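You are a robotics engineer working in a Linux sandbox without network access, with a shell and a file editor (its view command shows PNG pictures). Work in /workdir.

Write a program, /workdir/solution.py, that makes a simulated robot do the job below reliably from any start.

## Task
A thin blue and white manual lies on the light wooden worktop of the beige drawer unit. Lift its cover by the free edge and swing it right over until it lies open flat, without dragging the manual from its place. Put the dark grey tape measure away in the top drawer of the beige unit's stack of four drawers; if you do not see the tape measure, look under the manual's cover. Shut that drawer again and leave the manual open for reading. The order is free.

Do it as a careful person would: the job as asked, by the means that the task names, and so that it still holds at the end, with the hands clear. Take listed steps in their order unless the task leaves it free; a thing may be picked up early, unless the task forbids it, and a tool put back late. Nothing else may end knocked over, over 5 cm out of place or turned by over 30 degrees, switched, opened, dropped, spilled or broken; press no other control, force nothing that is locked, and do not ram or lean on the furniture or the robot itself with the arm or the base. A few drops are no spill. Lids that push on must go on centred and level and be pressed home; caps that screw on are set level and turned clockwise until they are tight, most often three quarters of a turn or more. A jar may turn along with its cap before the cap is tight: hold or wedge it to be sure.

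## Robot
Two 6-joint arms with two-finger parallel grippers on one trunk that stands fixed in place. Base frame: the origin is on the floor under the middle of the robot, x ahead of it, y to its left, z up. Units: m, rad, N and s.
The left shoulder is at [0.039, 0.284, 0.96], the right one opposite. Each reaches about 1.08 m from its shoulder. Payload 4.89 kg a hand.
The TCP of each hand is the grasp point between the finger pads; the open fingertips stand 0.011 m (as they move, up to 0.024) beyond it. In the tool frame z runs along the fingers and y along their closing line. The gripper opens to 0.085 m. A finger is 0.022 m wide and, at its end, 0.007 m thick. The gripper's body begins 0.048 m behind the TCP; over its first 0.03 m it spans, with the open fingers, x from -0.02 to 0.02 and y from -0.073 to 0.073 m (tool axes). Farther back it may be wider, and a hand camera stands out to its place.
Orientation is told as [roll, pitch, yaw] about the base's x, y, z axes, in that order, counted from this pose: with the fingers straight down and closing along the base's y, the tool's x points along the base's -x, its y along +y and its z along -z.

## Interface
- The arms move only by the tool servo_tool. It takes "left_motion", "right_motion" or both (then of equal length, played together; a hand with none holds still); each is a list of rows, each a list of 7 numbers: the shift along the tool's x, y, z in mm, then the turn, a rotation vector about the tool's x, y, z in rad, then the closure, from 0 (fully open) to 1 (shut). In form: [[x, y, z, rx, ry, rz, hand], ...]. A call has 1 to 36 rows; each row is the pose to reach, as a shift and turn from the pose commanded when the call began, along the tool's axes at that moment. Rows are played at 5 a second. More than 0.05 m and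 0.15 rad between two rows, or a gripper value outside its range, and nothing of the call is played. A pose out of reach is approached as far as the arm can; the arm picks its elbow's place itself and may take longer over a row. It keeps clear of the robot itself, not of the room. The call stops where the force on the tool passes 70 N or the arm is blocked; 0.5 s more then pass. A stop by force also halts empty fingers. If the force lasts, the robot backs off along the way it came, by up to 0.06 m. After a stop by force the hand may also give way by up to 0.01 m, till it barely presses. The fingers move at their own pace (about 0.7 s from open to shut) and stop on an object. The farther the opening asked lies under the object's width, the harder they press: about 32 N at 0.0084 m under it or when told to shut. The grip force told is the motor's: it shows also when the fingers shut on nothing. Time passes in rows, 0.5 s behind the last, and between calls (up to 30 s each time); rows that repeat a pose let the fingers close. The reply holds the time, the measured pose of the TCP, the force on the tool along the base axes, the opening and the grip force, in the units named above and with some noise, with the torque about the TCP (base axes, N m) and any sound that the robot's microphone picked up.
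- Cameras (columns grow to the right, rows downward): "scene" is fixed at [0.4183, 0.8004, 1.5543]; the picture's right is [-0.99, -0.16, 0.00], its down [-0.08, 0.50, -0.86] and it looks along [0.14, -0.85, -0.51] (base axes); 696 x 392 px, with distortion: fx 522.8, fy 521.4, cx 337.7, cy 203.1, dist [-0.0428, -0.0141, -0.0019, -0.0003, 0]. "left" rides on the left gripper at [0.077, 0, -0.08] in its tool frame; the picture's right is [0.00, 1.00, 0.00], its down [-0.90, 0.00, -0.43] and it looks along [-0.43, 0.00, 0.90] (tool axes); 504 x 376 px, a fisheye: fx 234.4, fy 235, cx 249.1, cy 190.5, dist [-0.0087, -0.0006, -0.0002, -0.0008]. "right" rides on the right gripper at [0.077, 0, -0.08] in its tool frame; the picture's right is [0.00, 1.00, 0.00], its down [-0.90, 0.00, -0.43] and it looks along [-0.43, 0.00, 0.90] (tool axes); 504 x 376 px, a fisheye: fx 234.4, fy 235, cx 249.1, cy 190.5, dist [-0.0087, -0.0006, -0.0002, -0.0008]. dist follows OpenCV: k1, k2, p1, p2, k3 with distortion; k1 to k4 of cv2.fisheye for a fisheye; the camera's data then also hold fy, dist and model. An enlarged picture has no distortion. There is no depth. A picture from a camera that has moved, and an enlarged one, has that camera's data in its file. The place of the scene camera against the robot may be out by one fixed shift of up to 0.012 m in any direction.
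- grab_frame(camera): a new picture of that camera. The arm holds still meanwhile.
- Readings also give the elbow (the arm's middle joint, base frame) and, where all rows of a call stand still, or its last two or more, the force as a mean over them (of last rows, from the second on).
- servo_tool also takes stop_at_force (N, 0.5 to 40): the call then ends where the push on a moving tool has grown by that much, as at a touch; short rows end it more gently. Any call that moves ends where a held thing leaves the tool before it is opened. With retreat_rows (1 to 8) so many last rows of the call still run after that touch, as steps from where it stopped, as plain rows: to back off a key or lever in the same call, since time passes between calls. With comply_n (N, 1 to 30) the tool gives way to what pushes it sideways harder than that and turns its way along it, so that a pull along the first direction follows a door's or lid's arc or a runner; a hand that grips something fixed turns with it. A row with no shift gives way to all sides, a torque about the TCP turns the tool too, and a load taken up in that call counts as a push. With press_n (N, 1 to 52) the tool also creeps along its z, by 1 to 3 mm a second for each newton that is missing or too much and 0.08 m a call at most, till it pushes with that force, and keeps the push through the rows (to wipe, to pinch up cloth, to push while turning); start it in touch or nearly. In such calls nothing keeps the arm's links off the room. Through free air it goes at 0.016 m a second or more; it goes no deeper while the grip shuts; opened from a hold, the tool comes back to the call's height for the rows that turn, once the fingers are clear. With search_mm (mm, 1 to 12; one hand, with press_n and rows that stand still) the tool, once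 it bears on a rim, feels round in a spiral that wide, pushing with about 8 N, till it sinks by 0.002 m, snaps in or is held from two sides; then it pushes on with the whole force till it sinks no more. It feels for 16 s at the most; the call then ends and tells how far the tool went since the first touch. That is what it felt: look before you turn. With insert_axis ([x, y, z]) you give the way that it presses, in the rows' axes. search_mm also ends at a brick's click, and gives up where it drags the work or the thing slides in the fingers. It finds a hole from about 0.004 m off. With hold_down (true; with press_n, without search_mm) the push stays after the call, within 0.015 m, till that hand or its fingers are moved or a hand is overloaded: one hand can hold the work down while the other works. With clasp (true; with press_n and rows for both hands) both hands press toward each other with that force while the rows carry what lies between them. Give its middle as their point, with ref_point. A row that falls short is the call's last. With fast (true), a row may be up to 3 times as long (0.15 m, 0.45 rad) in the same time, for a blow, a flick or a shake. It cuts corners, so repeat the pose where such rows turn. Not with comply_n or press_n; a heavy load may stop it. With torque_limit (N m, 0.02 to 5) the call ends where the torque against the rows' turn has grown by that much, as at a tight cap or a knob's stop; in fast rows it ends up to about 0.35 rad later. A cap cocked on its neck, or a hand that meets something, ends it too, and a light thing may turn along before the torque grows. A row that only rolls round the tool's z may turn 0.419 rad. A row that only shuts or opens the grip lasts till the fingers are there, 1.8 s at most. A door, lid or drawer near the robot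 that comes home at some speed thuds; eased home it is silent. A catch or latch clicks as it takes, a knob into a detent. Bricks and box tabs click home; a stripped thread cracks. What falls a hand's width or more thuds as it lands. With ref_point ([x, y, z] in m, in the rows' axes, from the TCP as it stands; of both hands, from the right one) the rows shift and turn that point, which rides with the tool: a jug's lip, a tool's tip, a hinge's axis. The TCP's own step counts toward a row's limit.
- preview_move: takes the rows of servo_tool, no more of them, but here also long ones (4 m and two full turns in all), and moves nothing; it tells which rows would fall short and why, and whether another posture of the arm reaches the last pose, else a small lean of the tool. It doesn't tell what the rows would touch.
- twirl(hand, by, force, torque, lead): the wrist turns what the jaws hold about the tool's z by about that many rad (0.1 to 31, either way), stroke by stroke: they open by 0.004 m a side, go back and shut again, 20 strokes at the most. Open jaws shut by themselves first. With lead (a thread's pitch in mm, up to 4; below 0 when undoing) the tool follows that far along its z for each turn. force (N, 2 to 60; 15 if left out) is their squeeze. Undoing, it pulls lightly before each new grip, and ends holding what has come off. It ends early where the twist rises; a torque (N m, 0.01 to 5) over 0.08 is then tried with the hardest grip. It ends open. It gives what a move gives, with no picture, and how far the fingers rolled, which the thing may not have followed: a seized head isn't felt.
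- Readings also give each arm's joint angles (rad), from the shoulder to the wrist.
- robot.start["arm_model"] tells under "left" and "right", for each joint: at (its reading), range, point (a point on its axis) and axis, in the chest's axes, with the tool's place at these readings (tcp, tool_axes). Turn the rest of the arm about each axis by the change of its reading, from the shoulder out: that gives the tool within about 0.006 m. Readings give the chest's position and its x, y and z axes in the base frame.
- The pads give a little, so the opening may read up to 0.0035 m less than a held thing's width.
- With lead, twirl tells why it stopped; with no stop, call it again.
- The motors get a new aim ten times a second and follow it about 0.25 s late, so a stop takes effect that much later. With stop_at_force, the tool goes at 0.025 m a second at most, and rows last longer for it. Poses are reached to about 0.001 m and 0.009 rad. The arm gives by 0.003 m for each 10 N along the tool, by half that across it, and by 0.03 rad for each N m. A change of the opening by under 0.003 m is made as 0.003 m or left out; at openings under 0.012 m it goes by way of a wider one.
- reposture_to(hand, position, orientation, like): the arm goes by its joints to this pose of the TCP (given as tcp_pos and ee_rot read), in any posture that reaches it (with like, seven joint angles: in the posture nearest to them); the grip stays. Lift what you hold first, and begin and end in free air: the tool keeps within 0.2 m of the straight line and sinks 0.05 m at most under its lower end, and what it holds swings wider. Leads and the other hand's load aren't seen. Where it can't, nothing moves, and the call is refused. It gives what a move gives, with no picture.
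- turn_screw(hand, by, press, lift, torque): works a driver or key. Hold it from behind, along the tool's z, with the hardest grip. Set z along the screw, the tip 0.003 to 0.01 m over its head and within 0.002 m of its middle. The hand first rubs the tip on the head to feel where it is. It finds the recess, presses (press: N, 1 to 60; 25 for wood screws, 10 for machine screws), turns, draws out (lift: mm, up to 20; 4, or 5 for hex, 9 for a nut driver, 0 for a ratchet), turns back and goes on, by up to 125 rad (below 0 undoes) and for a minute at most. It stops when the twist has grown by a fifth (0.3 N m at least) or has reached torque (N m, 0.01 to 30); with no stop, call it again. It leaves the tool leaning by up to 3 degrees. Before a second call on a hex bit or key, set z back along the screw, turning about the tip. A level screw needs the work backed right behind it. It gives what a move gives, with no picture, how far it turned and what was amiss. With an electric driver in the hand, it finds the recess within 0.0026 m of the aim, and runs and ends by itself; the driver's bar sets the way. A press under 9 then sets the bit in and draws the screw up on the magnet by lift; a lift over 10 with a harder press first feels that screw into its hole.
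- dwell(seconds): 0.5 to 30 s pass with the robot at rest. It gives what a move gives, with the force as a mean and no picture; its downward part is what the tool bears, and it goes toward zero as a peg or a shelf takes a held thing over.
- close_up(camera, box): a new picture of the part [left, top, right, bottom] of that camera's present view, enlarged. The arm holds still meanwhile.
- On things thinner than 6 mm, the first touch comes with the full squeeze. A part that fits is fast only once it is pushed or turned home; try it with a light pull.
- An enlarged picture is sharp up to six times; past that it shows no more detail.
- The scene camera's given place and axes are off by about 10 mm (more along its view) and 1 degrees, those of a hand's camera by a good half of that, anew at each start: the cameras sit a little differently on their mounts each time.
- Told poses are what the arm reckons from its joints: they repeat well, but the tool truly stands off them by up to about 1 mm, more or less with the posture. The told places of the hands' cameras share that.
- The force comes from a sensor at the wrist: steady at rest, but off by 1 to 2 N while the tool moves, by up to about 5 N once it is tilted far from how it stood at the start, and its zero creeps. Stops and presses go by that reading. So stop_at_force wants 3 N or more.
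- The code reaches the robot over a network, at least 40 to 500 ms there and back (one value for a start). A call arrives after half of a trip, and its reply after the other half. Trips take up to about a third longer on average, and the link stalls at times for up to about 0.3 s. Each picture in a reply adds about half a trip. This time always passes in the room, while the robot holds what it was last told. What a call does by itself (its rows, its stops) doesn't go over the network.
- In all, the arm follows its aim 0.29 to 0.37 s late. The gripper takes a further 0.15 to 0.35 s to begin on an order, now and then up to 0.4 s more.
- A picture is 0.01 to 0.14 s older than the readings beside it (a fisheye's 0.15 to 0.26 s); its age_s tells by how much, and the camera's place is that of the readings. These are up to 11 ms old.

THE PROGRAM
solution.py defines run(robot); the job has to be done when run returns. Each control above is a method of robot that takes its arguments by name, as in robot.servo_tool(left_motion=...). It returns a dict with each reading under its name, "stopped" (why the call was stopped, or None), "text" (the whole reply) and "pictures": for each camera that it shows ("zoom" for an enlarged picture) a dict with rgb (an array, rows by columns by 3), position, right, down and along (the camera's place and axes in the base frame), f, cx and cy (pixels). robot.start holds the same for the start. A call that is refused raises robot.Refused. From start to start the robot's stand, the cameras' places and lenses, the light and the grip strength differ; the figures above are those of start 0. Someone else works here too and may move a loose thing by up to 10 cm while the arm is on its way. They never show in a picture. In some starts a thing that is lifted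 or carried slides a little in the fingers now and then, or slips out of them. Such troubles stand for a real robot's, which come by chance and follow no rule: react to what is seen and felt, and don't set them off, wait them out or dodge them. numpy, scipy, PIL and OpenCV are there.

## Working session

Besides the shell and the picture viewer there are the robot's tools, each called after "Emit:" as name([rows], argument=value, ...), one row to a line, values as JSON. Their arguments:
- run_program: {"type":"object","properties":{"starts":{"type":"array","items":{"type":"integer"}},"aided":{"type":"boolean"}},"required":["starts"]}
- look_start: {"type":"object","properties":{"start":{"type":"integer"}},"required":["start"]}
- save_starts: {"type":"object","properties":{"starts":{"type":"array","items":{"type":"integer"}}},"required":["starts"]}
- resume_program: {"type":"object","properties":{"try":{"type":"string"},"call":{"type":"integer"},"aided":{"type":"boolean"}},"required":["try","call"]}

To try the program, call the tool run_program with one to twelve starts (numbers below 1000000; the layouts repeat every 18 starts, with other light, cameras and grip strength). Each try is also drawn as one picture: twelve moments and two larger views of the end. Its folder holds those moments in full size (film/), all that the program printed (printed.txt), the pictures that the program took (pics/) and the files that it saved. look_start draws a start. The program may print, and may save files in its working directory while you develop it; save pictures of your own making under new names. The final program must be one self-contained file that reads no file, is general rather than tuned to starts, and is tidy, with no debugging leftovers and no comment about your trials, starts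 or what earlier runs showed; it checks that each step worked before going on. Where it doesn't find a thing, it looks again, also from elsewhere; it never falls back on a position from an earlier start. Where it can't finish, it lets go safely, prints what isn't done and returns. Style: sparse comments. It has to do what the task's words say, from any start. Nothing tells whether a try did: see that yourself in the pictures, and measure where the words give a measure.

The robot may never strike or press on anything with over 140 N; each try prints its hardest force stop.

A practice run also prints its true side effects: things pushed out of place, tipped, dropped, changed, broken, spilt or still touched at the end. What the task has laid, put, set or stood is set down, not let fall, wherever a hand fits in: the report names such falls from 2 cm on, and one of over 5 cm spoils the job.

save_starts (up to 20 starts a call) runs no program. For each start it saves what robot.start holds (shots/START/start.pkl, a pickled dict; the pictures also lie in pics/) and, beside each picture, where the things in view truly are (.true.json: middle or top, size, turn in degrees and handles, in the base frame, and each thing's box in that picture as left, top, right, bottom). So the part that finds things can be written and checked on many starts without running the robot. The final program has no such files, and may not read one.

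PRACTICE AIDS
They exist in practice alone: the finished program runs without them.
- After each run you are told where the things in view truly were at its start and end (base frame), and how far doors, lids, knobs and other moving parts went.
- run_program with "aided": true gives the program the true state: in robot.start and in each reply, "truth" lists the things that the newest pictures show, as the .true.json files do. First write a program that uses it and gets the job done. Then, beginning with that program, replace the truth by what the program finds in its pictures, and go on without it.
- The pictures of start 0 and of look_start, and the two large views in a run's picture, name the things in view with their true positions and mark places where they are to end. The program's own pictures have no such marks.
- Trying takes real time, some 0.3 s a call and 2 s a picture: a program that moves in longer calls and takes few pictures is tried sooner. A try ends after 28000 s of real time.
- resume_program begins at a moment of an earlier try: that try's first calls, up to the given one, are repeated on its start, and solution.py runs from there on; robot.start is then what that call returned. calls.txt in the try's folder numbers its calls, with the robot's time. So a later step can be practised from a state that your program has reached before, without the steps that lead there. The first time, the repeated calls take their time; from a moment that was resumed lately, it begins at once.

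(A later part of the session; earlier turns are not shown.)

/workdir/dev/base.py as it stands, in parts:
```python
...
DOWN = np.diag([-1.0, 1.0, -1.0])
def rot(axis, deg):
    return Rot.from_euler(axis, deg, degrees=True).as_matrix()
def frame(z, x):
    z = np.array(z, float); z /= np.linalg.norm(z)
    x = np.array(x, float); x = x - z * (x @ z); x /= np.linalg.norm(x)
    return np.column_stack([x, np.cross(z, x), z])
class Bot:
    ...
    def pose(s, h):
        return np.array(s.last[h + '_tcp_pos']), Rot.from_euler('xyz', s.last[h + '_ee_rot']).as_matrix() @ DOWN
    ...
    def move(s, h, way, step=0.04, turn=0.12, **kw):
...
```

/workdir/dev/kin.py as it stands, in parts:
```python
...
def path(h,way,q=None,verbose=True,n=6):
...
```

```bash
cd /workdir; cut -c1-330 runs/005_start0/printed.txt | head -7; cat runs/004_start0/calls.txt | tr '\n' ';'; cat > dev/cam.py <<'EOF'
import numpy as np, cv2, json
from PIL import Image
def load(path):
    p = json.load(open(path.replace('.png', '.json')))
    for k in ('position', 'right', 'down', 'along', 'dist'):
        if k in p: p[k] = np.array(p[k], float)
    p['rgb'] = np.array(Image.open(path).convert('RGB'))
    return p
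def project(p, P):
    d = (np.asarray(P, float) - p['position']) @ np.array([p['right'], p['down'], p['along']]).T
    if p.get('model') == 'fisheye':
        r = np.hypot(d[..., 0], d[..., 1]) + 1e-12; th = np.arctan2(r, d[..., 2]); k = p['dist']
        s = th * (1 + k[0] * th**2 + k[1] * th**4 + k[2] * th**6 + k[3] * th**8) / r
    else: s = 1 / d[..., 2]
    return np.stack([p['cx'] + p['f'] * d[..., 0] * s, p['cy'] + p.get('fy', p['f']) * d[..., 1] * s], -1)
def ortho(p, o, u, v, w, h, res):
    a, b = np.meshgrid(np.arange(int(w / res)) * res, np.arange(int(h / res)) * res)
    uv = project(p, np.array(o) + a[..., None] * np.array(u) + b[..., None] * np.array(v)).astype(np.float32)
    return cv2.remap(p['rgb'], uv[..., 0], uv[..., 1], cv2.INTER_CUBIC)
EOF
cd dev; python3 -c "
from cam import *
p=load('../runs/004_start0/pics/034_left.png')
Image.fromarray(ortho(p,[.4,-.5,.713],[0,1,0],[1,0,0],.7,.45,.0007)).save('../view/m.png')"
```

```text
0 -30 right hand would fall short: row 1, 2, 3, 4, 5, 6, 7, 8, 9, 10, 11, 12, 13, 14, 15, 16, 17, 18, 19, 20, 21 (row 1: the arm would meet the robot's body; short by 0.004 m and 0.035 rad; no clear posture reaches the last pose from here; it does with the tool turned by [0.262, 0.454, 0.0] rad about the base axes)
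dict_keys(['stopped', 'text', 'right hand would fall short', 'pictures'])
0 -15 right hand would fall short: row 7, 8, 9, 10, 11, 12, 13, 14, 15, 16, 17, 18, 19, 20, 21 (row 7: the arm would meet the robot's body; short by 0.009 m and 0.0 rad; no clear posture reaches the last pose from here; it does with the tool turned by [0.087, 0.349, -0.367] rad about the base axes)
0 0 right hand would fall short: row 6, 7, 8, 9, 10, 11, 12, 13, 14, 15, 16, 17, 18, 19, 20, 21 (row 6: the arm would meet the robot's body; short by 0.004 m and 0.0 rad; no clear posture reaches the last pose from here; it does with the tool turned by [0.0, 0.367, -0.367] rad about the base axes)
0 15 right hand would fall short: row 7, 8, 9, 10, 11, 12, 13, 14, 15, 16, 17, 18, 19, 20, 21 (row 7: the arm would meet the robot's body; short by 0.01 m and 0.0 rad; no clear posture reaches the last pose from here; it does with the tool turned by [-0.14, 0.506, 0.0] rad about the base axes)
0 30 right hand would fall short: row 9, 10, 11, 12, 13, 14, 15, 16, 17, 18, 19, 20, 21 (row 9: the arm would meet the robot's body; short by 0.009 m and 0.0 rad; no clear posture reaches the last pose from here; it does with the tool turned by [-0.192, 0.314, -0.367] rad about the base axes)
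10 -30 right hand would fall short: row 1, 2, 3, 4, 5, 6, 7, 8, 9, 10, 11, 12, 13, 14, 15, 16, 17, 18, 19, 20, 21 (row 1: the arm would meet the robot's body; short by 0.01 m and 0.087 rad; no clear posture reaches the last pose from here; it does with the tool turned by [0.14, 0.227, 0.0] rad about the base axes)
1 4.2 s servo_tool;2 4.5 s grab_frame;3 4.8 s close_up;4 8.6 s servo_tool;5 13.6 s reposture_to;6 15.9 s servo_tool;7 16.1 s grab_frame;8 16.4 s grab_frame;9 16.8 s close_up;10 19.1 s servo_tool;11 19.3 s grab_frame;12 19.7 s grab_frame;13 20.0 s close_up;14 22.8 s servo_tool;15 23.0 s grab_frame;16 23.4 s close_up;17 25.0 s servo_tool;18 25.2 s grab_frame;19 25.6 s close_up;20 27.0 s servo_tool;21 27.2 s grab_frame;22 28.9 s servo_tool;23 29.1 s grab_frame;24 31.5 s servo_tool;25 31.8 s grab_frame;26 35.0 s servo_tool;27 35.5 s grab_frame;28 36.9 s servo_tool;29 37.1 s grab_frame;30 40.1 s servo_tool;31 40.3 s grab_frame;
```

View /workdir/view/m.png

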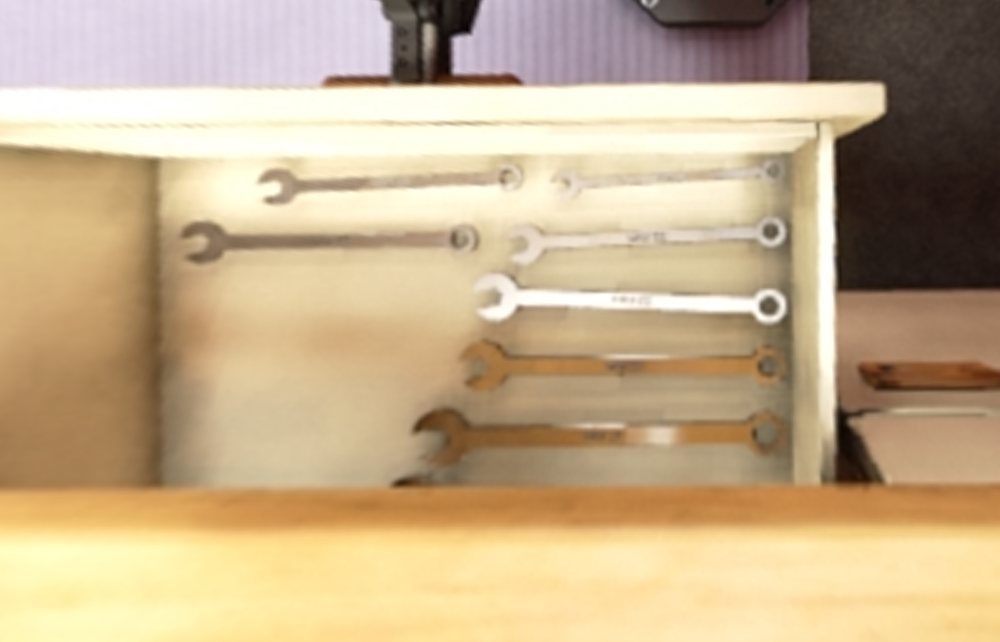

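```bash
cd /workdir; cat >> dev/base.py <<'EOF'
def project(p, P):
    d = (np.asarray(P, float) - p['position']) @ np.array([p['right'], p['down'], p['along']]).T
    if p.get('model') == 'fisheye':
        r = np.hypot(d[..., 0], d[..., 1]) + 1e-12; th = np.arctan2(r, d[..., 2]); k = p['dist']
        s = th * (1 + k[0] * th**2 + k[1] * th**4 + k[2] * th**6 + k[3] * th**8) / r
    else: s = 1 / d[..., 2]
    return np.stack([p['cx'] + p['f'] * d[..., 0] * s, p['cy'] + p.get('fy', p['f']) * d[..., 1] * s], -1)
EOF
cat > dev/aided.py <<'EOF'
T = {}
LOG = []
def note(r, tag):
    for t in r.get('truth', []):
        o = T.get(t['name'])
        if o and t['name'] in ('manual', 'tape measure') and np.linalg.norm(np.subtract(o['centre'], t['centre'])) > .004:
            print('  MOVED', tag, t['name'], o['centre'], t['centre'], t.get('yaw'), t.get('tilt'))
        T[t['name']] = t
    for c, p in r['pictures'].items():
        LOG.append((tag, c, p, {k: dict(v) for k, v in T.items() if k in ('manual', 'manual cover', 'tape measure', 'beige unit top drawer')}))
def look(b, cam, tag, pts=None):
    r = b.robot.grab_frame(camera=cam); note(r, tag)
    if pts is not None:
        uv = project(r['pictures'][cam], pts); lo = np.maximum(uv.min(0) - 12, 0); hi = np.minimum(uv.max(0) + 12, [503, 375])
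        note(b.robot.close_up(camera=cam, box=[int(v) for v in (*lo, *hi)]), tag)
def box(c, s):
    return np.array(c) + np.array([[i, j, k] for i in (-.5, .5) for j in (-.5, .5) for k in (-.5, .5)]) * s
def run(robot):
    try: job(robot)
    finally: pickle.dump(LOG, open('log.pkl', 'wb'))
def job(robot):
    b = Bot(robot); note(robot.start, 'start'); LOG.clear()
    b.move('left', [([.52, .22, 1.2], rot('y', -15) @ DOWN)])
    b.move('right', [([.42, -.2, 1.15], rot('y', -15) @ DOWN)])
    M = lambda: np.array(T['manual cover']['centre'])
    look(b, 'left', 'surveyL', box(M(), [.21, .15, .08])); look(b, 'right', 'surveyR')
    for i, (d, R) in enumerate((([-.12, -.08, .16], rot('x', 15) @ rot('y', -20) @ DOWN), ([-.11, .0, .17], rot('z', -40) @ rot('y', -15) @ DOWN), ([-.10, .08, .14], rot('x', -40) @ rot('y', -25) @ DOWN))):
        b.move('left', [(M() + d, R)]); look(b, 'left', 'cover%d' % i, box(M(), [.21, .15, .08]))
    c = T['manual cover']; ax = np.array(c['axis']); yaw = np.degrees(np.arctan2(ax[1], ax[0])); Z = rot('z', yaw)
    H = np.array(c['pivot']) - 0.05 * ax; a0 = c['now']
    r = lambda a: Z @ np.array([0, np.cos(np.radians(a)), np.sin(np.radians(a))])
    R = lambda a: Z @ rot('x', a - 90) @ rot('y', -30) @ DOWN
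    b.move('left', [(H + .2 * r(a0) + [-.03, 0, 0], R(a0), 0.5)])
    look(b, 'left', 'pregrasp')
    b.move('left', [(H + .146 * r(a0), R(a0), .5)], step=.015)
    look(b, 'left', 'straddle')
    b.move('left', [(H + .146 * r(a0), R(a0), g) for g in (.6, .7, .8, .9, 1, 1, 1)])
    b.move('left', [(H + .146 * r(a), R(a), 1) for a in np.linspace(a0, 120, 22)])
    look(b, 'left', 'top')
    Q = R(120)
    b.move('left', [(H + .142 * r(120) + Q[:, 1] * .0425 * (1 - g), Q, g) for g in np.linspace(.9, 0, 9)] + [(H + .143 * r(a) + Q[:, 1] * .0425, Q, 0) for a in np.linspace(120, 173, 14)])
    look(b, 'left', 'low')
    p = H + .143 * r(173) + Q[:, 1] * .0425
    b.move('left', [(p + Z @ [0, -.025, 0], Q, 0)], step=.005)
    b.move('left', [(p + Z @ [-.03, -.025, 0.1], Q, 0), (H + [-.06, .05, .2], rot('y', -15) @ DOWN)])
    look(b, 'left', 'open')
    # drawer
    h = np.array(T['beige unit top drawer']['handles'][0])
    R0 = frame([1, 0, 0], [0, -1, 0]); R1 = frame([1, 0, 0], [0, 1, 0])
    e = Rot.from_matrix(R1 @ DOWN).as_euler('xyz')
    b.last = robot.reposture_to(hand='right', position=[.5, -.2, 1.05], orientation=[float(v) for v in e], like=[.35, .1, 0, 2.1, .7, -1.9, -1.57])
    b.move('right', [(h + [-.16, 0, 0], R1)]); look(b, 'right', 'handle0', box(h - [0, 0, .02], [.03, .13, .08]))
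    b.move('right', [(h + [-.16, 0, 0], frame([1, 0, 0], [0, 0, -1])), (h + [-.16, 0, 0], R0)]); look(b, 'right', 'handle1', box(h - [0, 0, .02], [.03, .13, .08]))
    b.move('right', [(h + [-.045, 0, 0], R0, .64)])
    b.move('right', [(h + [.02, 0, 0], R0, .64)], stop_at_force=5)
    p, _ = b.pose('right'); p = p - [.0015, 0, 0]
    b.move('right', [(p, R0, 1)] * 3)
    for k in (.004, .008, .012, .016):
        b.move('right', [(p - [k, 0, 0], R0, 1)])
    b.move('right', [(p - [.14, 0, 0], R0, 1)], step=.015)
    p, _ = b.pose('right'); Rt = rot('y', 18) @ R0
    b.move('right', [(p, R0, .64)] * 2 + [(p + [-.003, 0, .005], Rt, .64)])
    b.move('right', [(p + [-.003, 0, .005], Rt, 1)] * 3)
    look(b, 'right', 'regrip')
    p, _ = b.pose('right')
    b.move('right', [(p - [.14, 0, 0], Rt, 1)], step=.015)
    Rp = rot('y', -20) @ DOWN
    b.move('left', [([h[0] - .05, h[1] + .1, 1.1], DOWN), ([h[0] - .1, h[1] - .05, 1.02], DOWN)]); look(b, 'left', 'drawer', box([h[0] - .1, h[1], .713], [.26, .5, 0]))
    print('   drawer', T['beige unit top drawer']['now'])
    for attempt in range(3):
        t = np.array(T['tape measure']['centre']); Rp = rot('z', T['tape measure']['yaw']) @ rot('y', -20) @ DOWN
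        b.move('left', [(t + [-.08, 0, .16], Rp, 0)]); look(b, 'left', 'tape0', box(T['tape measure']['centre'], [.12, .12, .03]))
        t = np.array(T['tape measure']['centre']); Rp = rot('z', T['tape measure']['yaw']) @ rot('y', -20) @ DOWN
        b.move('left', [(t + [-.02, 0, .06], Rp, 0)]); look(b, 'left', 'tape1')
        t2 = np.array(T['tape measure']['centre'])
        if np.linalg.norm(t2 - t) > .004: continue
        g = t + [0, 0, .008]
        b.move('left', [(g, Rp, 0)], step=.015)
        look(b, 'left', 'tape2')
        b.move('left', [(g, Rp, 1)] * 3)
        b.move('left', [(g + [0, 0, .025], Rp, 1)], step=.01)
        look(b, 'left', 'lifted')
        Rq = rot('y', -20) @ DOWN; s = np.array([h[0] + .17 - .28, h[1] - .12, g[2] + .025])
        rr = b.move('left', [([h[0] + .06, h[1] - .02, s[2]], Rq, 1), (s, Rq, 1), (s * [1, 1, 0] + [0, 0, .77], Rq, 1)], step=.025)
        if rr['stopped'] or rr['left_gripper_width'] < .03:
            look(b, 'left', 'lost'); p, Q = b.pose('left'); b.move('left', [(p + [0, 0, .1], Q, 0)]); look(b, 'left', 'lost2')
            print('   LOST', T['tape measure'])
            if T['tape measure']['centre'][2] > .85: continue
            break
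        b.move('left', [(s * [1, 1, 0] + [0, 0, .72], Rq, 1)], stop_at_force=4)
        p, _ = b.pose('left')
        b.move('left', [(p, Rq, .1)] * 3 + [(p + [0, 0, .2], Rq, .1)])
        break
    b.move('left', [([h[0] - .1, h[1] - .05, 1.02], DOWN, 0)]); look(b, 'left', 'placed')
    b.move('left', [([.6, .2, 1.15], DOWN, 0)])
    p, _ = b.pose('right')
    b.move('right', [([h[0] - .06, p[1], p[2]], Rt, 1)], step=.02)
    b.move('right', [([h[0] + .0, p[1], p[2]], Rt, 1)], stop_at_force=25)
    p, _ = b.pose('right')
    b.move('right', [(p, Rt, .64)] * 2 + [(p - [.12, 0, 0], Rt, .64)])
    look(b, 'right', 'shut')
EOF
cat dev/base.py dev/aided.py > solution.py
```

```text
(no output)
```

Emit:
run_program(starts=[0,1,2], aided=true)

```text
start 0: the program ran to its end; ended at 104 s after 68 calls; force stops 0; side effects: tape measure on the floor; tape measure was dropped, not set down; picture: runs/006_start0/film.png
truly, at the start (base frame, m): manual cover middle [0.88, 0.139, 0.924], turned to 32.7 degrees (shut 0.0, open 178.0); beige unit top drawer middle [0.902, -0.161, 0.742], slid to 0.0 (shut 0.0, open 0.4); tape measure middle [0.888, 0.155, 0.899], turned 0.0 degrees
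truly, at the end (base frame, m): manual cover middle [0.88, 0.002, 0.888], turned to 178.0 degrees (shut 0.0, open 178.0); beige unit top drawer middle [0.902, -0.161, 0.742], slid to 0.0 (shut 0.0, open 0.4); tape measure middle [0.695, -0.395, 0.017], turned 129.0 degrees; manual middle [0.88, 0.15, 0.882], turned 90.0 degrees; beige unit second drawer middle [0.904, -0.161, 0.606], slid to 0.0 (shut 0.0, open 0.4)
truly, parts that move: manual cover turns from 0 (shut) to 178 (open) degrees: 32.7 at the start, 32.7 to 178 on the way, 178 at the end; beige unit top drawer slides from 0 (shut) to 400 (open) mm: 0 at the start, 0 to 0 on the way, 0 at the end; beige unit wide drawer slides from 0 (shut) to 400 (open) mm: 0 at the start, 0 to 0 on the way, 0 at the end; lower left rack third row third drawer slides from 0 (shut) to 122 (open) mm: -0 at the start, -0 to -0 on the way, -0 at the end; lower left rack second row third drawer slides from 0 (shut) to 122 (open) mm: 0 at the start, 0 to 0 on the way, 0 at the end; lower left rack top row third drawer slides from 0 (shut) to 122 (open) mm: -0 at the start, -0 to -0 on the way, -0 at the end; lower left rack bottom row third drawer slides from 0 (shut) to 122 (open) mm: 0 at the start, 0 to 0 on the way, 0 at the end; lower right rack third row first drawer slides from 0 (shut) to 122 (open) mm: -0 at the start, -0 to -0 on the way, -0 at the end
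 q [0.452, 0.702, 0.0, 2.314, 1.408, -2.023, -3.063] None
right t 66.0 pos [0.5307, -0.1602, 0.7875] aim [ 0.3907 -0.1601  0.7875] F [0.5, -0.8, 0.1] w 0.0 q [0.452, 0.695, 0.0, 2.313, 1.391, -2.023, -3.061] None
left t 69.1 pos [0.5919, -0.2101, 1.0199] aim [ 0.591 -0.21   1.02 ] F [-0.4, -0.2, -0.7] w 0.0852 q [0.707, 0.857, 0.0, 0.653, 1.515, 1.573, 0.707] None
   drawer 0.0
left t 72.9 pos [0.8069, 0.1551, 1.0579] aim [0.807 0.155 1.059] F [-0.5, 0.3, -0.2] w 0.0852 q [0.188, 0.553, 0.0, 1.196, 2.086, 1.63, 0.183] None
left t 75.1 pos [0.8678, 0.1554, 0.9591] aim [0.867 0.155 0.959] F [-0.4, 0.2, 0.0] w 0.0852 q [0.176, 0.756, 0.0, 1.117, 2.218, 1.635, 0.159] None
left t 77.2 pos [0.8861, 0.1546, 0.9072] aim [0.887 0.155 0.907] F [-0.3, 0.6, -0.3] w 0.0852 q [0.173, 0.845, 0.0, 1.096, 2.288, 1.628, 0.166] None
left t 79.7 pos [0.8869, 0.1548, 0.9074] aim [0.887 0.155 0.907] F [-0.9, 1.1, 1.5] w 0.06 q [0.171, 0.846, 0.0, 1.094, 2.288, 1.627, 0.157] None
left t 81.2 pos [0.8874, 0.1551, 0.9317] aim [0.887 0.155 0.932] F [-0.1, 0.2, -2.2] w 0.06 q [0.173, 0.829, 0.0, 1.052, 2.218, 1.635, 0.166] None
  MOVED lifted tape measure [0.887, 0.155, 0.899] [0.888, 0.155, 0.923] 1.0 1
left t 88.5 pos [0.5811, -0.2798, 0.7695] aim [ 0.581 -0.28   0.77 ] F [-0.2, 0.4, -1.7] w 0.06 q [0.848, 1.075, 0.0, 1.0, 2.314, 1.833, 0.815] None
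left t 91.4 pos [0.5808, -0.28, 0.7205] aim [ 0.581 -0.28   0.72 ] F [-0.2, 0.7, -1.9] w 0.06 q [0.85, 1.145, 0.0, 0.997, 2.381, 1.833, 0.815] None
left t 94.1 pos [0.5817, -0.2796, 0.9201] aim [ 0.5808 -0.28    0.9205] F [-0.2, 0.8, -0.4] w 0.0763 q [0.846, 0.918, 0.0, 0.892, 2.044, 1.827, 0.822] None
left t 95.8 pos [0.5904, -0.2099, 1.0202] aim [ 0.591 -0.21   1.02 ] F [-0.3, 0.1, 0.0] w 0.0852 q [0.709, 0.852, 0.0, 0.663, 1.52, 1.571, 0.705] None
  MOVED placed tape measure [0.888, 0.155, 0.923] [0.695, -0.395, 0.017] 129.0 3
left t 99.2 pos [0.5999, 0.1997, 1.1517] aim [0.6  0.2  1.15] F [0.2, -0.1, -0.3] w 0.0852 q [0.155, 0.18, 0.0, 1.351, 1.531, 1.569, 0.157] None
right t 100.3 pos [0.5306, -0.1597, 0.7877] aim [ 0.631  -0.1596  0.7877] F [-0.5, -0.2, 0.6] w 0.0 q [0.454, 0.695, 0.0, 2.313, 1.389, -2.025, -3.061] None
right t 101.4 pos [0.5318, -0.1595, 0.7877] aim [ 0.691  -0.1596  0.7877] F [-0.7, -0.2, 0.5] w 0.0 q [0.452, 0.689, 0.0, 2.309, 1.372, -2.023, -3.058] None
right t 103.2 pos [0.5318, -0.1595, 0.7876] aim [ 0.4118 -0.1595  0.7877] F [-0.8, -0.4, 0.7] w 0.0308 q [0.452, 0.689, 0.0, 2.309, 1.37, -2.023, -3.058] None

start 1: the program ran to its end; ended at 91 s after 68 calls; force stops 0; side effects: tape measure tipped; tape measure on the floor; tape measure was dropped, not set down; tape measure was let fall 66 cm into its place; picture: runs/006_start1/film.png
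truly, at the start (base frame, m): manual cover middle [0.93, 0.189, 0.924], turned to 32.7 degrees (shut 0.0, open 178.0); beige unit top drawer middle [0.952, -0.111, 0.742], slid to 0.0 (shut 0.0, open 0.4); tape measure middle [0.938, 0.205, 0.899], turned 0.0 degrees
truly, at the end (base frame, m): manual cover middle [0.928, 0.051, 0.888], turned to 178.0 degrees (shut 0.0, open 178.0); beige unit top drawer middle [0.952, -0.111, 0.742], slid to 0.0 (shut 0.0, open 0.4); tape measure middle [0.69, -0.266, 0.044], turned -89.0 degrees; beige unit second drawer middle [0.954, -0.111, 0.606], slid to 0.0 (shut 0.0, open 0.4); manual middle [0.929, 0.199, 0.882], turned 90.0 degrees
truly, parts that move: manual cover turns from 0 (shut) to 178 (open) degrees: 32.7 at the start, 32.7 to 178 on the way, 178 at the end; beige unit top drawer slides from 0 (shut) to 400 (open) mm: 0 at the start, 0 to 0 on the way, 0 at the end; beige unit wide drawer slides from 0 (shut) to 400 (open) mm: 0 at the start, 0 to 0 on the way, 0 at the end; lower left rack third row third drawer slides from 0 (shut) to 122 (open) mm: -0 at the start, -0 to -0 on the way, -0 at the end; lower left rack second row third drawer slides from 0 (shut) to 122 (open) mm: 0 at the start, 0 to 0 on the way, 0 at the end; lower left rack top row third drawer slides from 0 (shut) to 122 (open) mm: -0 at the start, -0 to -0 on the way, -0 at the end; lower left rack bottom row third drawer slides from 0 (shut) to 122 (open) mm: 0 at the start, 0 to 0 on the way, 0 at the end; lower right rack third row first drawer slides from 0 (shut) to 122 (open) mm: -0 at the start, -0 to -0 on the way, -0 at the end
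-0.5, -0.6] w 0.0 q [0.511, 0.742, 0.0, 2.105, 1.222, -2.082, -3.06] None
right t 59.2 pos [0.5802, -0.1097, 0.7871] aim [ 0.4411 -0.1099  0.7869] F [0.6, -0.4, -0.6] w 0.0 q [0.51, 0.737, 0.0, 2.11, 1.213, -2.072, -3.061] None
left t 62.1 pos [0.6416, -0.1605, 1.0196] aim [ 0.641 -0.16   1.02 ] F [-0.3, -0.1, -0.4] w 0.0852 q [0.621, 0.855, 0.0, 0.654, 1.504, 1.573, 0.621] None
   drawer 0.0
left t 65.4 pos [0.8566, 0.2054, 1.0578] aim [0.857 0.204 1.059] F [-0.4, 0.5, 0.5] w 0.0852 q [0.11, 0.63, 0.0, 1.073, 2.049, 1.604, 0.106] None
left t 67.0 pos [0.9167, 0.2039, 0.9598] aim [0.917 0.204 0.959] F [-0.2, 0.8, 0.9] w 0.0852 q [0.106, 0.841, 0.0, 0.963, 2.152, 1.611, 0.101] None
left t 68.7 pos [0.9373, 0.2043, 0.9068] aim [0.937 0.204 0.907] F [-0.3, 0.8, 0.8] w 0.0852 q [0.103, 0.937, 0.0, 0.923, 2.21, 1.609, 0.099] None
left t 70.9 pos [0.9373, 0.2044, 0.9067] aim [0.937 0.204 0.907] F [-0.6, 0.0, 1.3] w 0.06 q [0.101, 0.939, 0.0, 0.918, 2.199, 1.602, 0.093] None
left t 72.2 pos [0.9362, 0.2033, 0.9324] aim [0.937 0.204 0.932] F [0.1, 0.8, -1.5] w 0.06 q [0.103, 0.915, 0.0, 0.897, 2.161, 1.609, 0.101] None
  MOVED lifted tape measure [0.937, 0.204, 0.899] [0.936, 0.203, 0.925] 0.0 0
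left t 79.1 pos [0.6309, -0.2297, 0.7697] aim [ 0.631 -0.23   0.77 ] F [-0.3, 0.7, -1.1] w 0.06 q [0.759, 1.047, 0.0, 1.061, 2.365, 1.805, 0.724] None
left t 80.5 pos [0.6312, -0.2296, 0.7527] aim [ 0.631 -0.23   0.72 ] F [0.3, 0.8, -0.8] w 0.06 q [0.759, 1.072, 0.0, 1.061, 2.389, 1.803, 0.724] None
left t 83.1 pos [0.6302, -0.2303, 0.9528] aim [ 0.6312 -0.2296  0.9527] F [-0.1, 0.5, 0.1] w 0.0771 q [0.763, 0.86, 0.0, 0.925, 2.04, 1.815, 0.735] None
left t 84.4 pos [0.6402, -0.16, 1.0201] aim [ 0.641 -0.16   1.02 ] F [0.2, -0.1, 0.2] w 0.0852 q [0.621, 0.84, 0.0, 0.688, 1.532, 1.569, 0.621] None
  MOVED placed tape measure [0.936, 0.203, 0.925] [0.69, -0.266, 0.044] -89.0 90
left t 87.3 pos [0.6013, 0.2006, 1.151] aim [0.6  0.2  1.15] F [0.1, -0.4, 0.0] w 0.0852 q [0.154, 0.183, 0.0, 1.349, 1.531, 1.569, 0.152] None
right t 88.3 pos [0.5807, -0.1091, 0.7871] aim [ 0.681  -0.1093  0.7872] F [0.3, -0.6, -0.6] w 0.0 q [0.51, 0.733, 0.0, 2.105, 1.196, -2.072, -3.061] None
right t 89.2 pos [0.5822, -0.1094, 0.7869] aim [ 0.741  -0.1093  0.7872] F [0.1, -0.6, -1.0] w 0.0 q [0.506, 0.73, 0.0, 2.101, 1.182, -2.07, -3.063] None
right t 90.8 pos [0.5822, -0.1094, 0.7871] aim [ 0.4622 -0.1094  0.7869] F [0.0, -0.6, -0.8] w 0.0309 q [0.506, 0.726, 0.0, 2.1, 1.168, -2.07, -3.063] None

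start 2: the program ran to its end; ended at 89 s after 68 calls; force stops 0; side effects: tape measure tipped; tape measure on the floor; tape measure was dropped, not set down; tape measure was let fall 56 cm into its place; picture: runs/006_start2/film.png
truly, at the start (base frame, m): manual cover middle [0.93, 0.139, 0.924], turned to 32.7 degrees (shut 0.0, open 178.0); beige unit top drawer middle [0.952, -0.161, 0.742], slid to 0.0 (shut 0.0, open 0.4)
truly, at the end (base frame, m): manual cover middle [0.929, 0.002, 0.888], turned to 178.0 degrees (shut 0.0, open 178.0); beige unit top drawer middle [0.952, -0.161, 0.742], slid to 0.0 (shut 0.0, open 0.4); tape measure middle [0.681, -0.351, 0.019], turned 160.0 degrees; beige unit second drawer middle [0.954, -0.161, 0.606], slid to 0.0 (shut 0.0, open 0.4); manual middle [0.929, 0.15, 0.882], turned 90.0 degrees
truly, parts that move: manual cover turns from 0 (shut) to 178 (open) degrees: 32.7 at the start, 32.7 to 178 on the way, 178 at the end; beige unit top drawer slides from 0 (shut) to 400 (open) mm: 0 at the start, 0 to 0 on the way, 0 at the end; beige unit wide drawer slides from 0 (shut) to 400 (open) mm: 0 at the start, 0 to 0 on the way, 0 at the end; lower left rack third row third drawer slides from 0 (shut) to 122 (open) mm: -0 at the start, -0 to -0 on the way, -0 at the end; lower left rack second row third drawer slides from 0 (shut) to 122 (open) mm: 0 at the start, 0 to 0 on the way, 0 at the end; lower left rack top row third drawer slides from 0 (shut) to 122 (open) mm: -0 at the start, -0 to -0 on the way, -0 at the end; lower left rack bottom row third drawer slides from 0 (shut) to 122 (open) mm: 0 at the start, 0 to 0 on the way, 0 at the end; lower right rack third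 row first drawer slides from 0 (shut) to 122 (open) mm: -0 at the start, -0 to -0 on the way, -0 at the end
 2.7, -1.0] w 0.0 q [0.389, 0.719, 0.0, 2.215, 1.326, -1.957, -3.058] None
right t 55.0 pos [0.5813, -0.1597, 0.7876] aim [ 0.4413 -0.1597  0.7876] F [3.8, 3.0, -1.2] w 0.0 q [0.389, 0.717, 0.0, 2.215, 1.319, -1.957, -3.065] None
left t 57.9 pos [0.6398, -0.2102, 1.0214] aim [ 0.641 -0.21   1.02 ] F [-0.1, 0.5, 0.2] w 0.0852 q [0.67, 1.028, 0.0, 0.325, 1.351, 1.569, 0.668] None
   drawer 0.0
left t 61.8 pos [0.8569, 0.1544, 1.057] aim [0.856 0.155 1.059] F [0.4, -0.2, -0.9] w 0.0852 q [0.178, 0.677, 0.0, 0.995, 2.014, 1.628, 0.164] None
left t 64.1 pos [0.9168, 0.1559, 0.9595] aim [0.916 0.155 0.959] F [0.5, 0.2, -0.2] w 0.0852 q [0.164, 0.881, 0.0, 0.888, 2.117, 1.623, 0.159] None
left t 65.7 pos [0.9356, 0.1544, 0.907] aim [0.936 0.155 0.907] F [0.5, 0.2, 0.0] w 0.0852 q [0.164, 0.976, 0.0, 0.85, 2.171, 1.632, 0.155] None
left t 67.7 pos [0.9362, 0.1555, 0.9071] aim [0.936 0.155 0.907] F [0.7, 0.2, 0.0] w 0.06 q [0.161, 0.974, 0.0, 0.852, 2.171, 1.621, 0.147] None
left t 69.0 pos [0.9359, 0.1546, 0.9311] aim [0.936 0.155 0.932] F [1.0, 0.1, -2.5] w 0.06 q [0.162, 0.956, 0.0, 0.819, 2.121, 1.627, 0.157] None
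  MOVED lifted tape measure [0.936, 0.155, 0.899] [0.936, 0.154, 0.923] 1.0 0
left t 75.8 pos [0.63, -0.2789, 0.7703] aim [ 0.631 -0.28   0.77 ] F [0.6, 0.1, -2.2] w 0.06 q [0.803, 1.148, 0.0, 0.845, 2.236, 1.817, 0.77] None
left t 78.4 pos [0.6312, -0.2801, 0.7203] aim [ 0.631 -0.28   0.72 ] F [1.0, 0.2, -2.0] w 0.06 q [0.805, 1.22, 0.0, 0.84, 2.309, 1.82, 0.77] None
left t 80.9 pos [0.631, -0.2798, 0.9203] aim [ 0.6312 -0.2801  0.9203] F [0.7, -0.3, -0.4] w 0.0763 q [0.805, 1.007, 0.0, 0.728, 1.983, 1.822, 0.778] None
left t 82.6 pos [0.6418, -0.21, 1.0202] aim [ 0.641 -0.21   1.02 ] F [-0.4, 0.2, -0.1] w 0.0852 q [0.667, 1.025, 0.0, 0.337, 1.361, 1.567, 0.672] None
  MOVED placed tape measure [0.936, 0.154, 0.923] [0.681, -0.351, 0.019] 160.0 180
left t 85.6 pos [0.6007, 0.2001, 1.1511] aim [0.6  0.2  1.15] F [0.1, -0.3, -0.5] w 0.0852 q [0.155, 0.183, 0.0, 1.347, 1.527, 1.571, 0.148] None
right t 86.4 pos [0.5812, -0.1596, 0.788] aim [ 0.681  -0.1595  0.7877] F [3.6, 2.1, -0.9] w 0.0 q [0.389, 0.712, 0.0, 2.213, 1.306, -1.957, -3.058] None
right t 87.3 pos [0.5826, -0.1591, 0.7881] aim [ 0.741  -0.1595  0.7877] F [3.9, 2.6, -1.5] w 0.0 q [0.389, 0.712, 0.0, 2.208, 1.302, -1.957, -3.058] None
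right t 88.8 pos [0.5826, -0.1591, 0.7881] aim [ 0.4626 -0.1591  0.7881] F [3.7, 2.3, -1.6] w 0.0308 q [0.389, 0.712, 0.0, 2.208, 1.302, -1.957, -3.058] None
```

```bash
cd /workdir; grep -n "^right" runs/006_start0/printed.txt | head -6 | cut -c1-200
sed -i 's/frame(\[1, 0, 0\], \[0, 0, -1\])/frame([1, 0, 0], [0, 0, 1])/' dev/aided.py
python3 - <<'EOF'
s=open('dev/aided.py').read()
s=s.replace("    print('   drawer', T['beige unit top drawer']['now'])\n","    print('   drawer', T['beige unit top drawer']['now'])\n    if T['beige unit top drawer']['now'] < .24: return\n")
s=s.replace("    finally: pickle.dump(LOG, open('log.pkl', 'wb'))","    finally: pickle.dump(LOG, open('log.pkl', 'wb')); print('.\\n' * 1200)")
open('dev/aided.py','w').write(s.replace("print('.\\n' * 1200)","pass"))
EOF
cat dev/base.py dev/aided.py > solution.py; ls runs/006_start0
```

```text
2:right t 3.1 pos [0.4201, -0.201, 1.1503] aim [ 0.42 -0.2   1.15] F [0.1, -0.3, 1.1] w 0.0852 q [0.267, -0.344, 0.0, 1.916, 1.824, 1.642, 0.26] None
13:right t 45.9 pos [0.5304, -0.1589, 0.7869] aim [ 0.531 -0.16   0.787] F [0.4, -1.4, 0.8] w 0.0852 q [0.456, 0.73, 0.0, 2.32, 1.482, -2.026, -1.574] None
14:right t 50.2 pos [0.5305, -0.1602, 0.7872] aim [ 0.531 -0.16   0.787] F [0.1, -0.9, 0.8] w 0.0852 q [0.452, 0.719, 0.0, 2.32, 1.457, -2.023, -3.063] None
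15:right t 52.7 pos [0.5317, -0.1599, 0.7873] aim [ 0.646 -0.16   0.787] F [0.3, -0.9, 1.0] w 0.0313 q [0.452, 0.721, 0.0, 2.318, 1.456, -2.023, -3.063] None
16:right t 53.8 pos [0.5325, -0.1598, 0.7876] aim [ 0.711 -0.16   0.787] F [-0.2, -1.0, 1.5] w 0.0313 q [0.45, 0.714, 0.0, 2.314, 1.436, -2.021, -3.06] None
17:right t 55.5 pos [0.5326, -0.1598, 0.7876] aim [ 0.531  -0.1598  0.7876] F [-0.2, -0.9, 1.5] w 0.0 q [0.45, 0.714, 0.0, 2.314, 1.436, -2.021, -3.06] None
calls.txt
film
film.png
log.pkl
pics
printed.txt
solution.py
```

Emit:
run_program(starts=[3,4], aided=true)

```text
start 3: the program ran to its end; ended at 105 s after 68 calls; force stops 0; side effects: none; picture: runs/007_start3/film.png
truly, at the start (base frame, m): manual cover middle [0.88, 0.139, 0.924], turned to 32.7 degrees (shut 0.0, open 178.0); beige unit top drawer middle [0.902, -0.161, 0.742], slid to 0.0 (shut 0.0, open 0.4); tape measure middle [0.888, 0.155, 0.899], turned 0.0 degrees
truly, at the end (base frame, m): manual cover middle [0.88, 0.002, 0.888], turned to 178.0 degrees (shut 0.0, open 178.0); beige unit top drawer middle [0.902, -0.161, 0.742], slid to -0.0 (shut 0.0, open 0.4); tape measure middle [0.861, -0.279, 0.728], turned 0.0 degrees; spanner middle [0.744, -0.217, 0.716], turned -88.0 degrees; spanner middle [0.742, -0.029, 0.716], turned -87.0 degrees; spanner middle [0.782, -0.045, 0.716], turned -88.0 degrees; spanner middle [0.783, -0.258, 0.716], turned -90.0 degrees; spanner middle [0.825, -0.055, 0.716], turned -92.0 degrees; spanner middle [0.869, -0.06, 0.716], turned -90.0 degrees; spanner middle [0.916, -0.076, 0.716], turned -89.0 degrees; manual middle [0.88, 0.15, 0.882], turned 90.0 degrees; beige unit second drawer middle [0.904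, -0.161, 0.606], slid to 0.0 (shut 0.0, open 0.4); spanner middle [0.968, -0.086, 0.717], turned -92.0 degrees
truly, parts that move: manual cover turns from 0 (shut) to 178 (open) degrees: 32.7 at the start, 32.7 to 178 on the way, 178 at the end; beige unit top drawer slides from 0 (shut) to 400 (open) mm: 0 at the start, 0 to 280.2 on the way, -0 at the end; beige unit wide drawer slides from 0 (shut) to 400 (open) mm: 0 at the start, 0 to 0 on the way, 0 at the end; lower left rack third row third drawer slides from 0 (shut) to 122 (open) mm: -0 at the start, -0 to -0 on the way, -0 at the end; lower left rack second row third drawer slides from 0 (shut) to 122 (open) mm: 0 at the start, 0 to 0 on the way, 0 at the end; lower left rack top row third drawer slides from 0 (shut) to 122 (open) mm: -0 at the start, -0 to -0 on the way, -0 at the end; lower left rack bottom row third drawer slides from 0 (shut) to 122 (open) mm: 0 at the start, 0 to 0 on the way, 0 at the end; lower right rack third row first drawer slides from 0 (shut) to 122 (open) mm: -0 at the start, -0 to -0 on the way, -0 at the end
bout the tool's z of: [3.84, -2.094]
chest position: [0.0001, 0.0001, 0.96]
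chest axes: [[1.0, 0.0, 0.0], [0.0, 1.0, 0.0], [0.0, 0.0, 1.0]]
stopped in row 2 (left hand): the force on the tool changed by as much as was asked; the commanded pose now lies on the row's line, as far along as the tool got
left t 92.0 pos [0.5813, -0.2803, 0.9358] aim [ 0.581  -0.2799  0.9365] F [0.2, -0.3, -0.4] w 0.0765 q [0.848, 0.908, 0.0, 0.874, 2.018, 1.829, 0.817] None
left t 93.3 pos [0.5898, -0.2108, 1.0199] aim [ 0.591 -0.21   1.02 ] F [-0.1, -0.4, -0.4] w 0.0852 q [0.709, 0.853, 0.0, 0.658, 1.517, 1.569, 0.712] None
  MOVED placed tape measure [0.888, 0.156, 0.923] [0.581, -0.279, 0.728] 0.0 0
left t 96.5 pos [0.5998, 0.2003, 1.1526] aim [0.6  0.2  1.15] F [0.1, -0.4, -0.1] w 0.0852 q [0.155, 0.18, 0.0, 1.349, 1.527, 1.571, 0.157] None
right t 99.6 pos [0.6301, -0.1595, 0.7932] aim [ 0.631  -0.1595  0.7932] F [-5.5, 4.6, 2.2] w 0.0159 q [0.335, 0.625, 0.0, 2.011, 0.737, -1.887, 1.677] None
right t 102.6 pos [0.6717, -0.1595, 0.7929] aim [ 0.691  -0.1595  0.7932] F [-5.0, 4.9, 1.0] w 0.0159 q [0.302, 0.67, 0.0, 1.909, 0.689, -1.854, 1.665] stopped in row 2 (right hand): the force on the tool changed by as much as was asked; the commanded pose now lies on the row's line, as far along as the tool got
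t: 102.6
left_tcp_pos: [0.5998, 0.1999, 1.1524]
left_ee_rot: [0.004, 0.002, 0.002]
left_force: [0.1, -0.4, -0.3]
left_moment: [0.05, 0.02, 0.01]
left_gripper_width: 0.0852
left_gripper_force: 0.0
left_joint angles: [0.157, 0.182, 0.0, 1.347, 1.527, 1.574, 0.159]
left_elbow: [0.1348, 0.4011, 1.378]
right_tcp_pos: [0.6717, -0.1595, 0.7929]
right_ee_rot: [-1.263, -0.002, 1.574]
right_force: [-5.0, 4.9, 1.0]
right_moment: [-0.01, -0.54, -0.09]
right_gripper_width: 0.0159
right_gripper_force: 31.3
right_joint angles: [0.302, 0.67, 0.0, 1.909, 0.689, -1.854, 1.665]
right_elbow: [0.3101, -0.3349, 1.2932]
right joints allow a turn about the tool's z of: [1.396, -4.712]
chest position: [0.0, 0.0002, 0.96]
chest axes: [[1.0, 0.0, 0.0001], [0.0, 1.0, -0.0001], [-0.0001, 0.0001, 1.0]]
heard: thud
stopped in row 2 (right hand): the force on the tool changed by as much as was asked; the commanded pose now lies on the row's line, as far along as the tool got
right t 105.2 pos [0.5523, -0.1598, 0.7935] aim [ 0.5517 -0.1595  0.7929] F [0.0, 0.4, -2.6] w 0.0303 q [0.412, 0.548, 0.0, 2.178, 0.805, -1.965, 1.709] None
  MOVED shut tape measure [0.581, -0.279, 0.728] [0.861, -0.279, 0.728] 0.0 0

start 4: the program ran to its end; ended at 106 s after 68 calls; force stops 0; side effects: none; picture: runs/007_start4/film.png
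truly, at the start (base frame, m): manual cover middle [0.93, 0.189, 0.924], turned to 32.7 degrees (shut 0.0, open 178.0); beige unit top drawer middle [0.952, -0.111, 0.742], slid to 0.0 (shut 0.0, open 0.4); tape measure middle [0.938, 0.205, 0.899], turned 0.0 degrees
truly, at the end (base frame, m): manual cover middle [0.929, 0.051, 0.888], turned to 178.0 degrees (shut 0.0, open 178.0); beige unit top drawer middle [0.952, -0.111, 0.742], slid to -0.0 (shut 0.0, open 0.4); tape measure middle [0.912, -0.23, 0.728], turned 0.0 degrees; spanner middle [0.794, -0.167, 0.716], turned -88.0 degrees; spanner middle [0.792, 0.021, 0.716], turned -87.0 degrees; spanner middle [0.832, 0.005, 0.716], turned -88.0 degrees; spanner middle [0.833, -0.208, 0.716], turned -90.0 degrees; spanner middle [0.875, -0.005, 0.716], turned -92.0 degrees; spanner middle [0.919, -0.01, 0.716], turned -90.0 degrees; spanner middle [0.966, -0.026, 0.716], turned -89.0 degrees; beige unit second drawer middle [0.954, -0.111, 0.606], slid to 0.0 (shut 0.0, open 0.4); manual middle [0.93, 0.199, 0.882], turned 90.0 degrees; spanner middle [1.018, -0.036, 0.717], turned -92.0 degrees
truly, parts that move: manual cover turns from 0 (shut) to 178 (open) degrees: 32.7 at the start, 32.7 to 178 on the way, 178 at the end; beige unit top drawer slides from 0 (shut) to 400 (open) mm: 0 at the start, 0 to 279.9 on the way, -0 at the end; beige unit wide drawer slides from 0 (shut) to 400 (open) mm: 0 at the start, 0 to 0 on the way, 0 at the end; lower left rack third row third drawer slides from 0 (shut) to 122 (open) mm: -0 at the start, -0 to -0 on the way, -0 at the end; lower left rack second row third drawer slides from 0 (shut) to 122 (open) mm: 0 at the start, 0 to 0 on the way, 0 at the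 end; lower left rack top row third drawer slides from 0 (shut) to 122 (open) mm: -0 at the start, -0 to -0 on the way, -0 at the end; lower left rack bottom row third drawer slides from 0 (shut) to 122 (open) mm: 0 at the start, 0 to 0 on the way, 0 at the end; lower right rack third row first drawer slides from 0 (shut) to 122 (open) mm: -0 at the start, -0 to -0 on the way, -0 at the end
 1.326]
left joints allow a turn about the tool's z of: [3.665, -2.269]
chest position: [0.0001, -0.0, 0.96]
chest axes: [[1.0, 0.0, 0.0], [0.0, 1.0, 0.0], [0.0, 0.0, 1.0]]
stopped in row 2 (left hand): the force on the tool changed by as much as was asked; the commanded pose now lies on the row's line, as far along as the tool got
left t 92.8 pos [0.6315, -0.2302, 0.9355] aim [ 0.6316 -0.2302  0.9349] F [0.1, -1.5, -0.3] w 0.0764 q [0.761, 0.873, 0.0, 0.944, 2.075, 1.812, 0.731] None
left t 94.4 pos [0.6407, -0.1595, 1.0199] aim [ 0.641 -0.16   1.02 ] F [0.1, -0.2, -0.2] w 0.085 q [0.62, 0.84, 0.0, 0.686, 1.531, 1.567, 0.621] None
  MOVED placed tape measure [0.937, 0.203, 0.925] [0.632, -0.23, 0.728] 0.0 0
left t 97.3 pos [0.6011, 0.2005, 1.1502] aim [0.6  0.2  1.15] F [0.0, -0.4, 0.2] w 0.085 q [0.152, 0.18, 0.0, 1.356, 1.538, 1.566, 0.152] None
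right t 100.4 pos [0.6805, -0.1101, 0.793] aim [ 0.681  -0.1099  0.793 ] F [0.9, -1.4, 7.6] w 0.016 q [0.4, 0.724, 0.0, 1.785, 0.6, -1.95, 1.7] None
right t 103.4 pos [0.7231, -0.1098, 0.7933] aim [ 0.741  -0.1099  0.793 ] F [2.0, -1.9, 5.9] w 0.0164 q [0.367, 0.775, 0.0, 1.672, 0.543, -1.918, 1.688] stopped in row 2 (right hand): the force on the tool changed by as much as was asked; the commanded pose now lies on the row's line, as far along as the tool got
t: 103.4
left_tcp_pos: [0.601, 0.2, 1.1503]
left_ee_rot: [-0.004, 0.0, 0.0]
left_force: [0.1, -0.1, 0.2]
left_moment: [0.04, -0.01, 0.01]
left_gripper_width: 0.085
left_gripper_force: 0.1
left_joint angles: [0.154, 0.182, 0.0, 1.354, 1.536, 1.567, 0.155]
left_elbow: [0.134, 0.4008, 1.3782]
right_tcp_pos: [0.7231, -0.1098, 0.7933]
right_ee_rot: [-1.257, 0.0, 1.571]
right_force: [2.0, -1.9, 5.9]
right_moment: [0.06, 0.39, 0.28]
right_gripper_width: 0.0164
right_gripper_force: 26.9
right_joint angles: [0.367, 0.775, 0.0, 1.672, 0.543, -1.918, 1.688]
right_elbow: [0.335, -0.307, 1.2639]
right joints allow a turn about the tool's z of: [1.222, -4.712]
chest position: [-0.0, -0.0, 0.96]
chest axes: [[1.0, 0.0001, 0.0002], [-0.0001, 1.0, 0.0], [-0.0002, 0.0, 1.0]]
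heard: thud
stopped in row 2 (right hand): the force on the tool changed by as much as was asked; the commanded pose now lies on the row's line, as far along as the tool got
right t 106.1 pos [0.6032, -0.1099, 0.793] aim [ 0.6031 -0.1098  0.7933] F [5.4, -2.3, 2.7] w 0.0308 q [0.469, 0.642, 0.0, 1.962, 0.675, -2.014, 1.731] None
  MOVED shut tape measure [0.632, -0.23, 0.728] [0.912, -0.23, 0.728] 0.0 0
```

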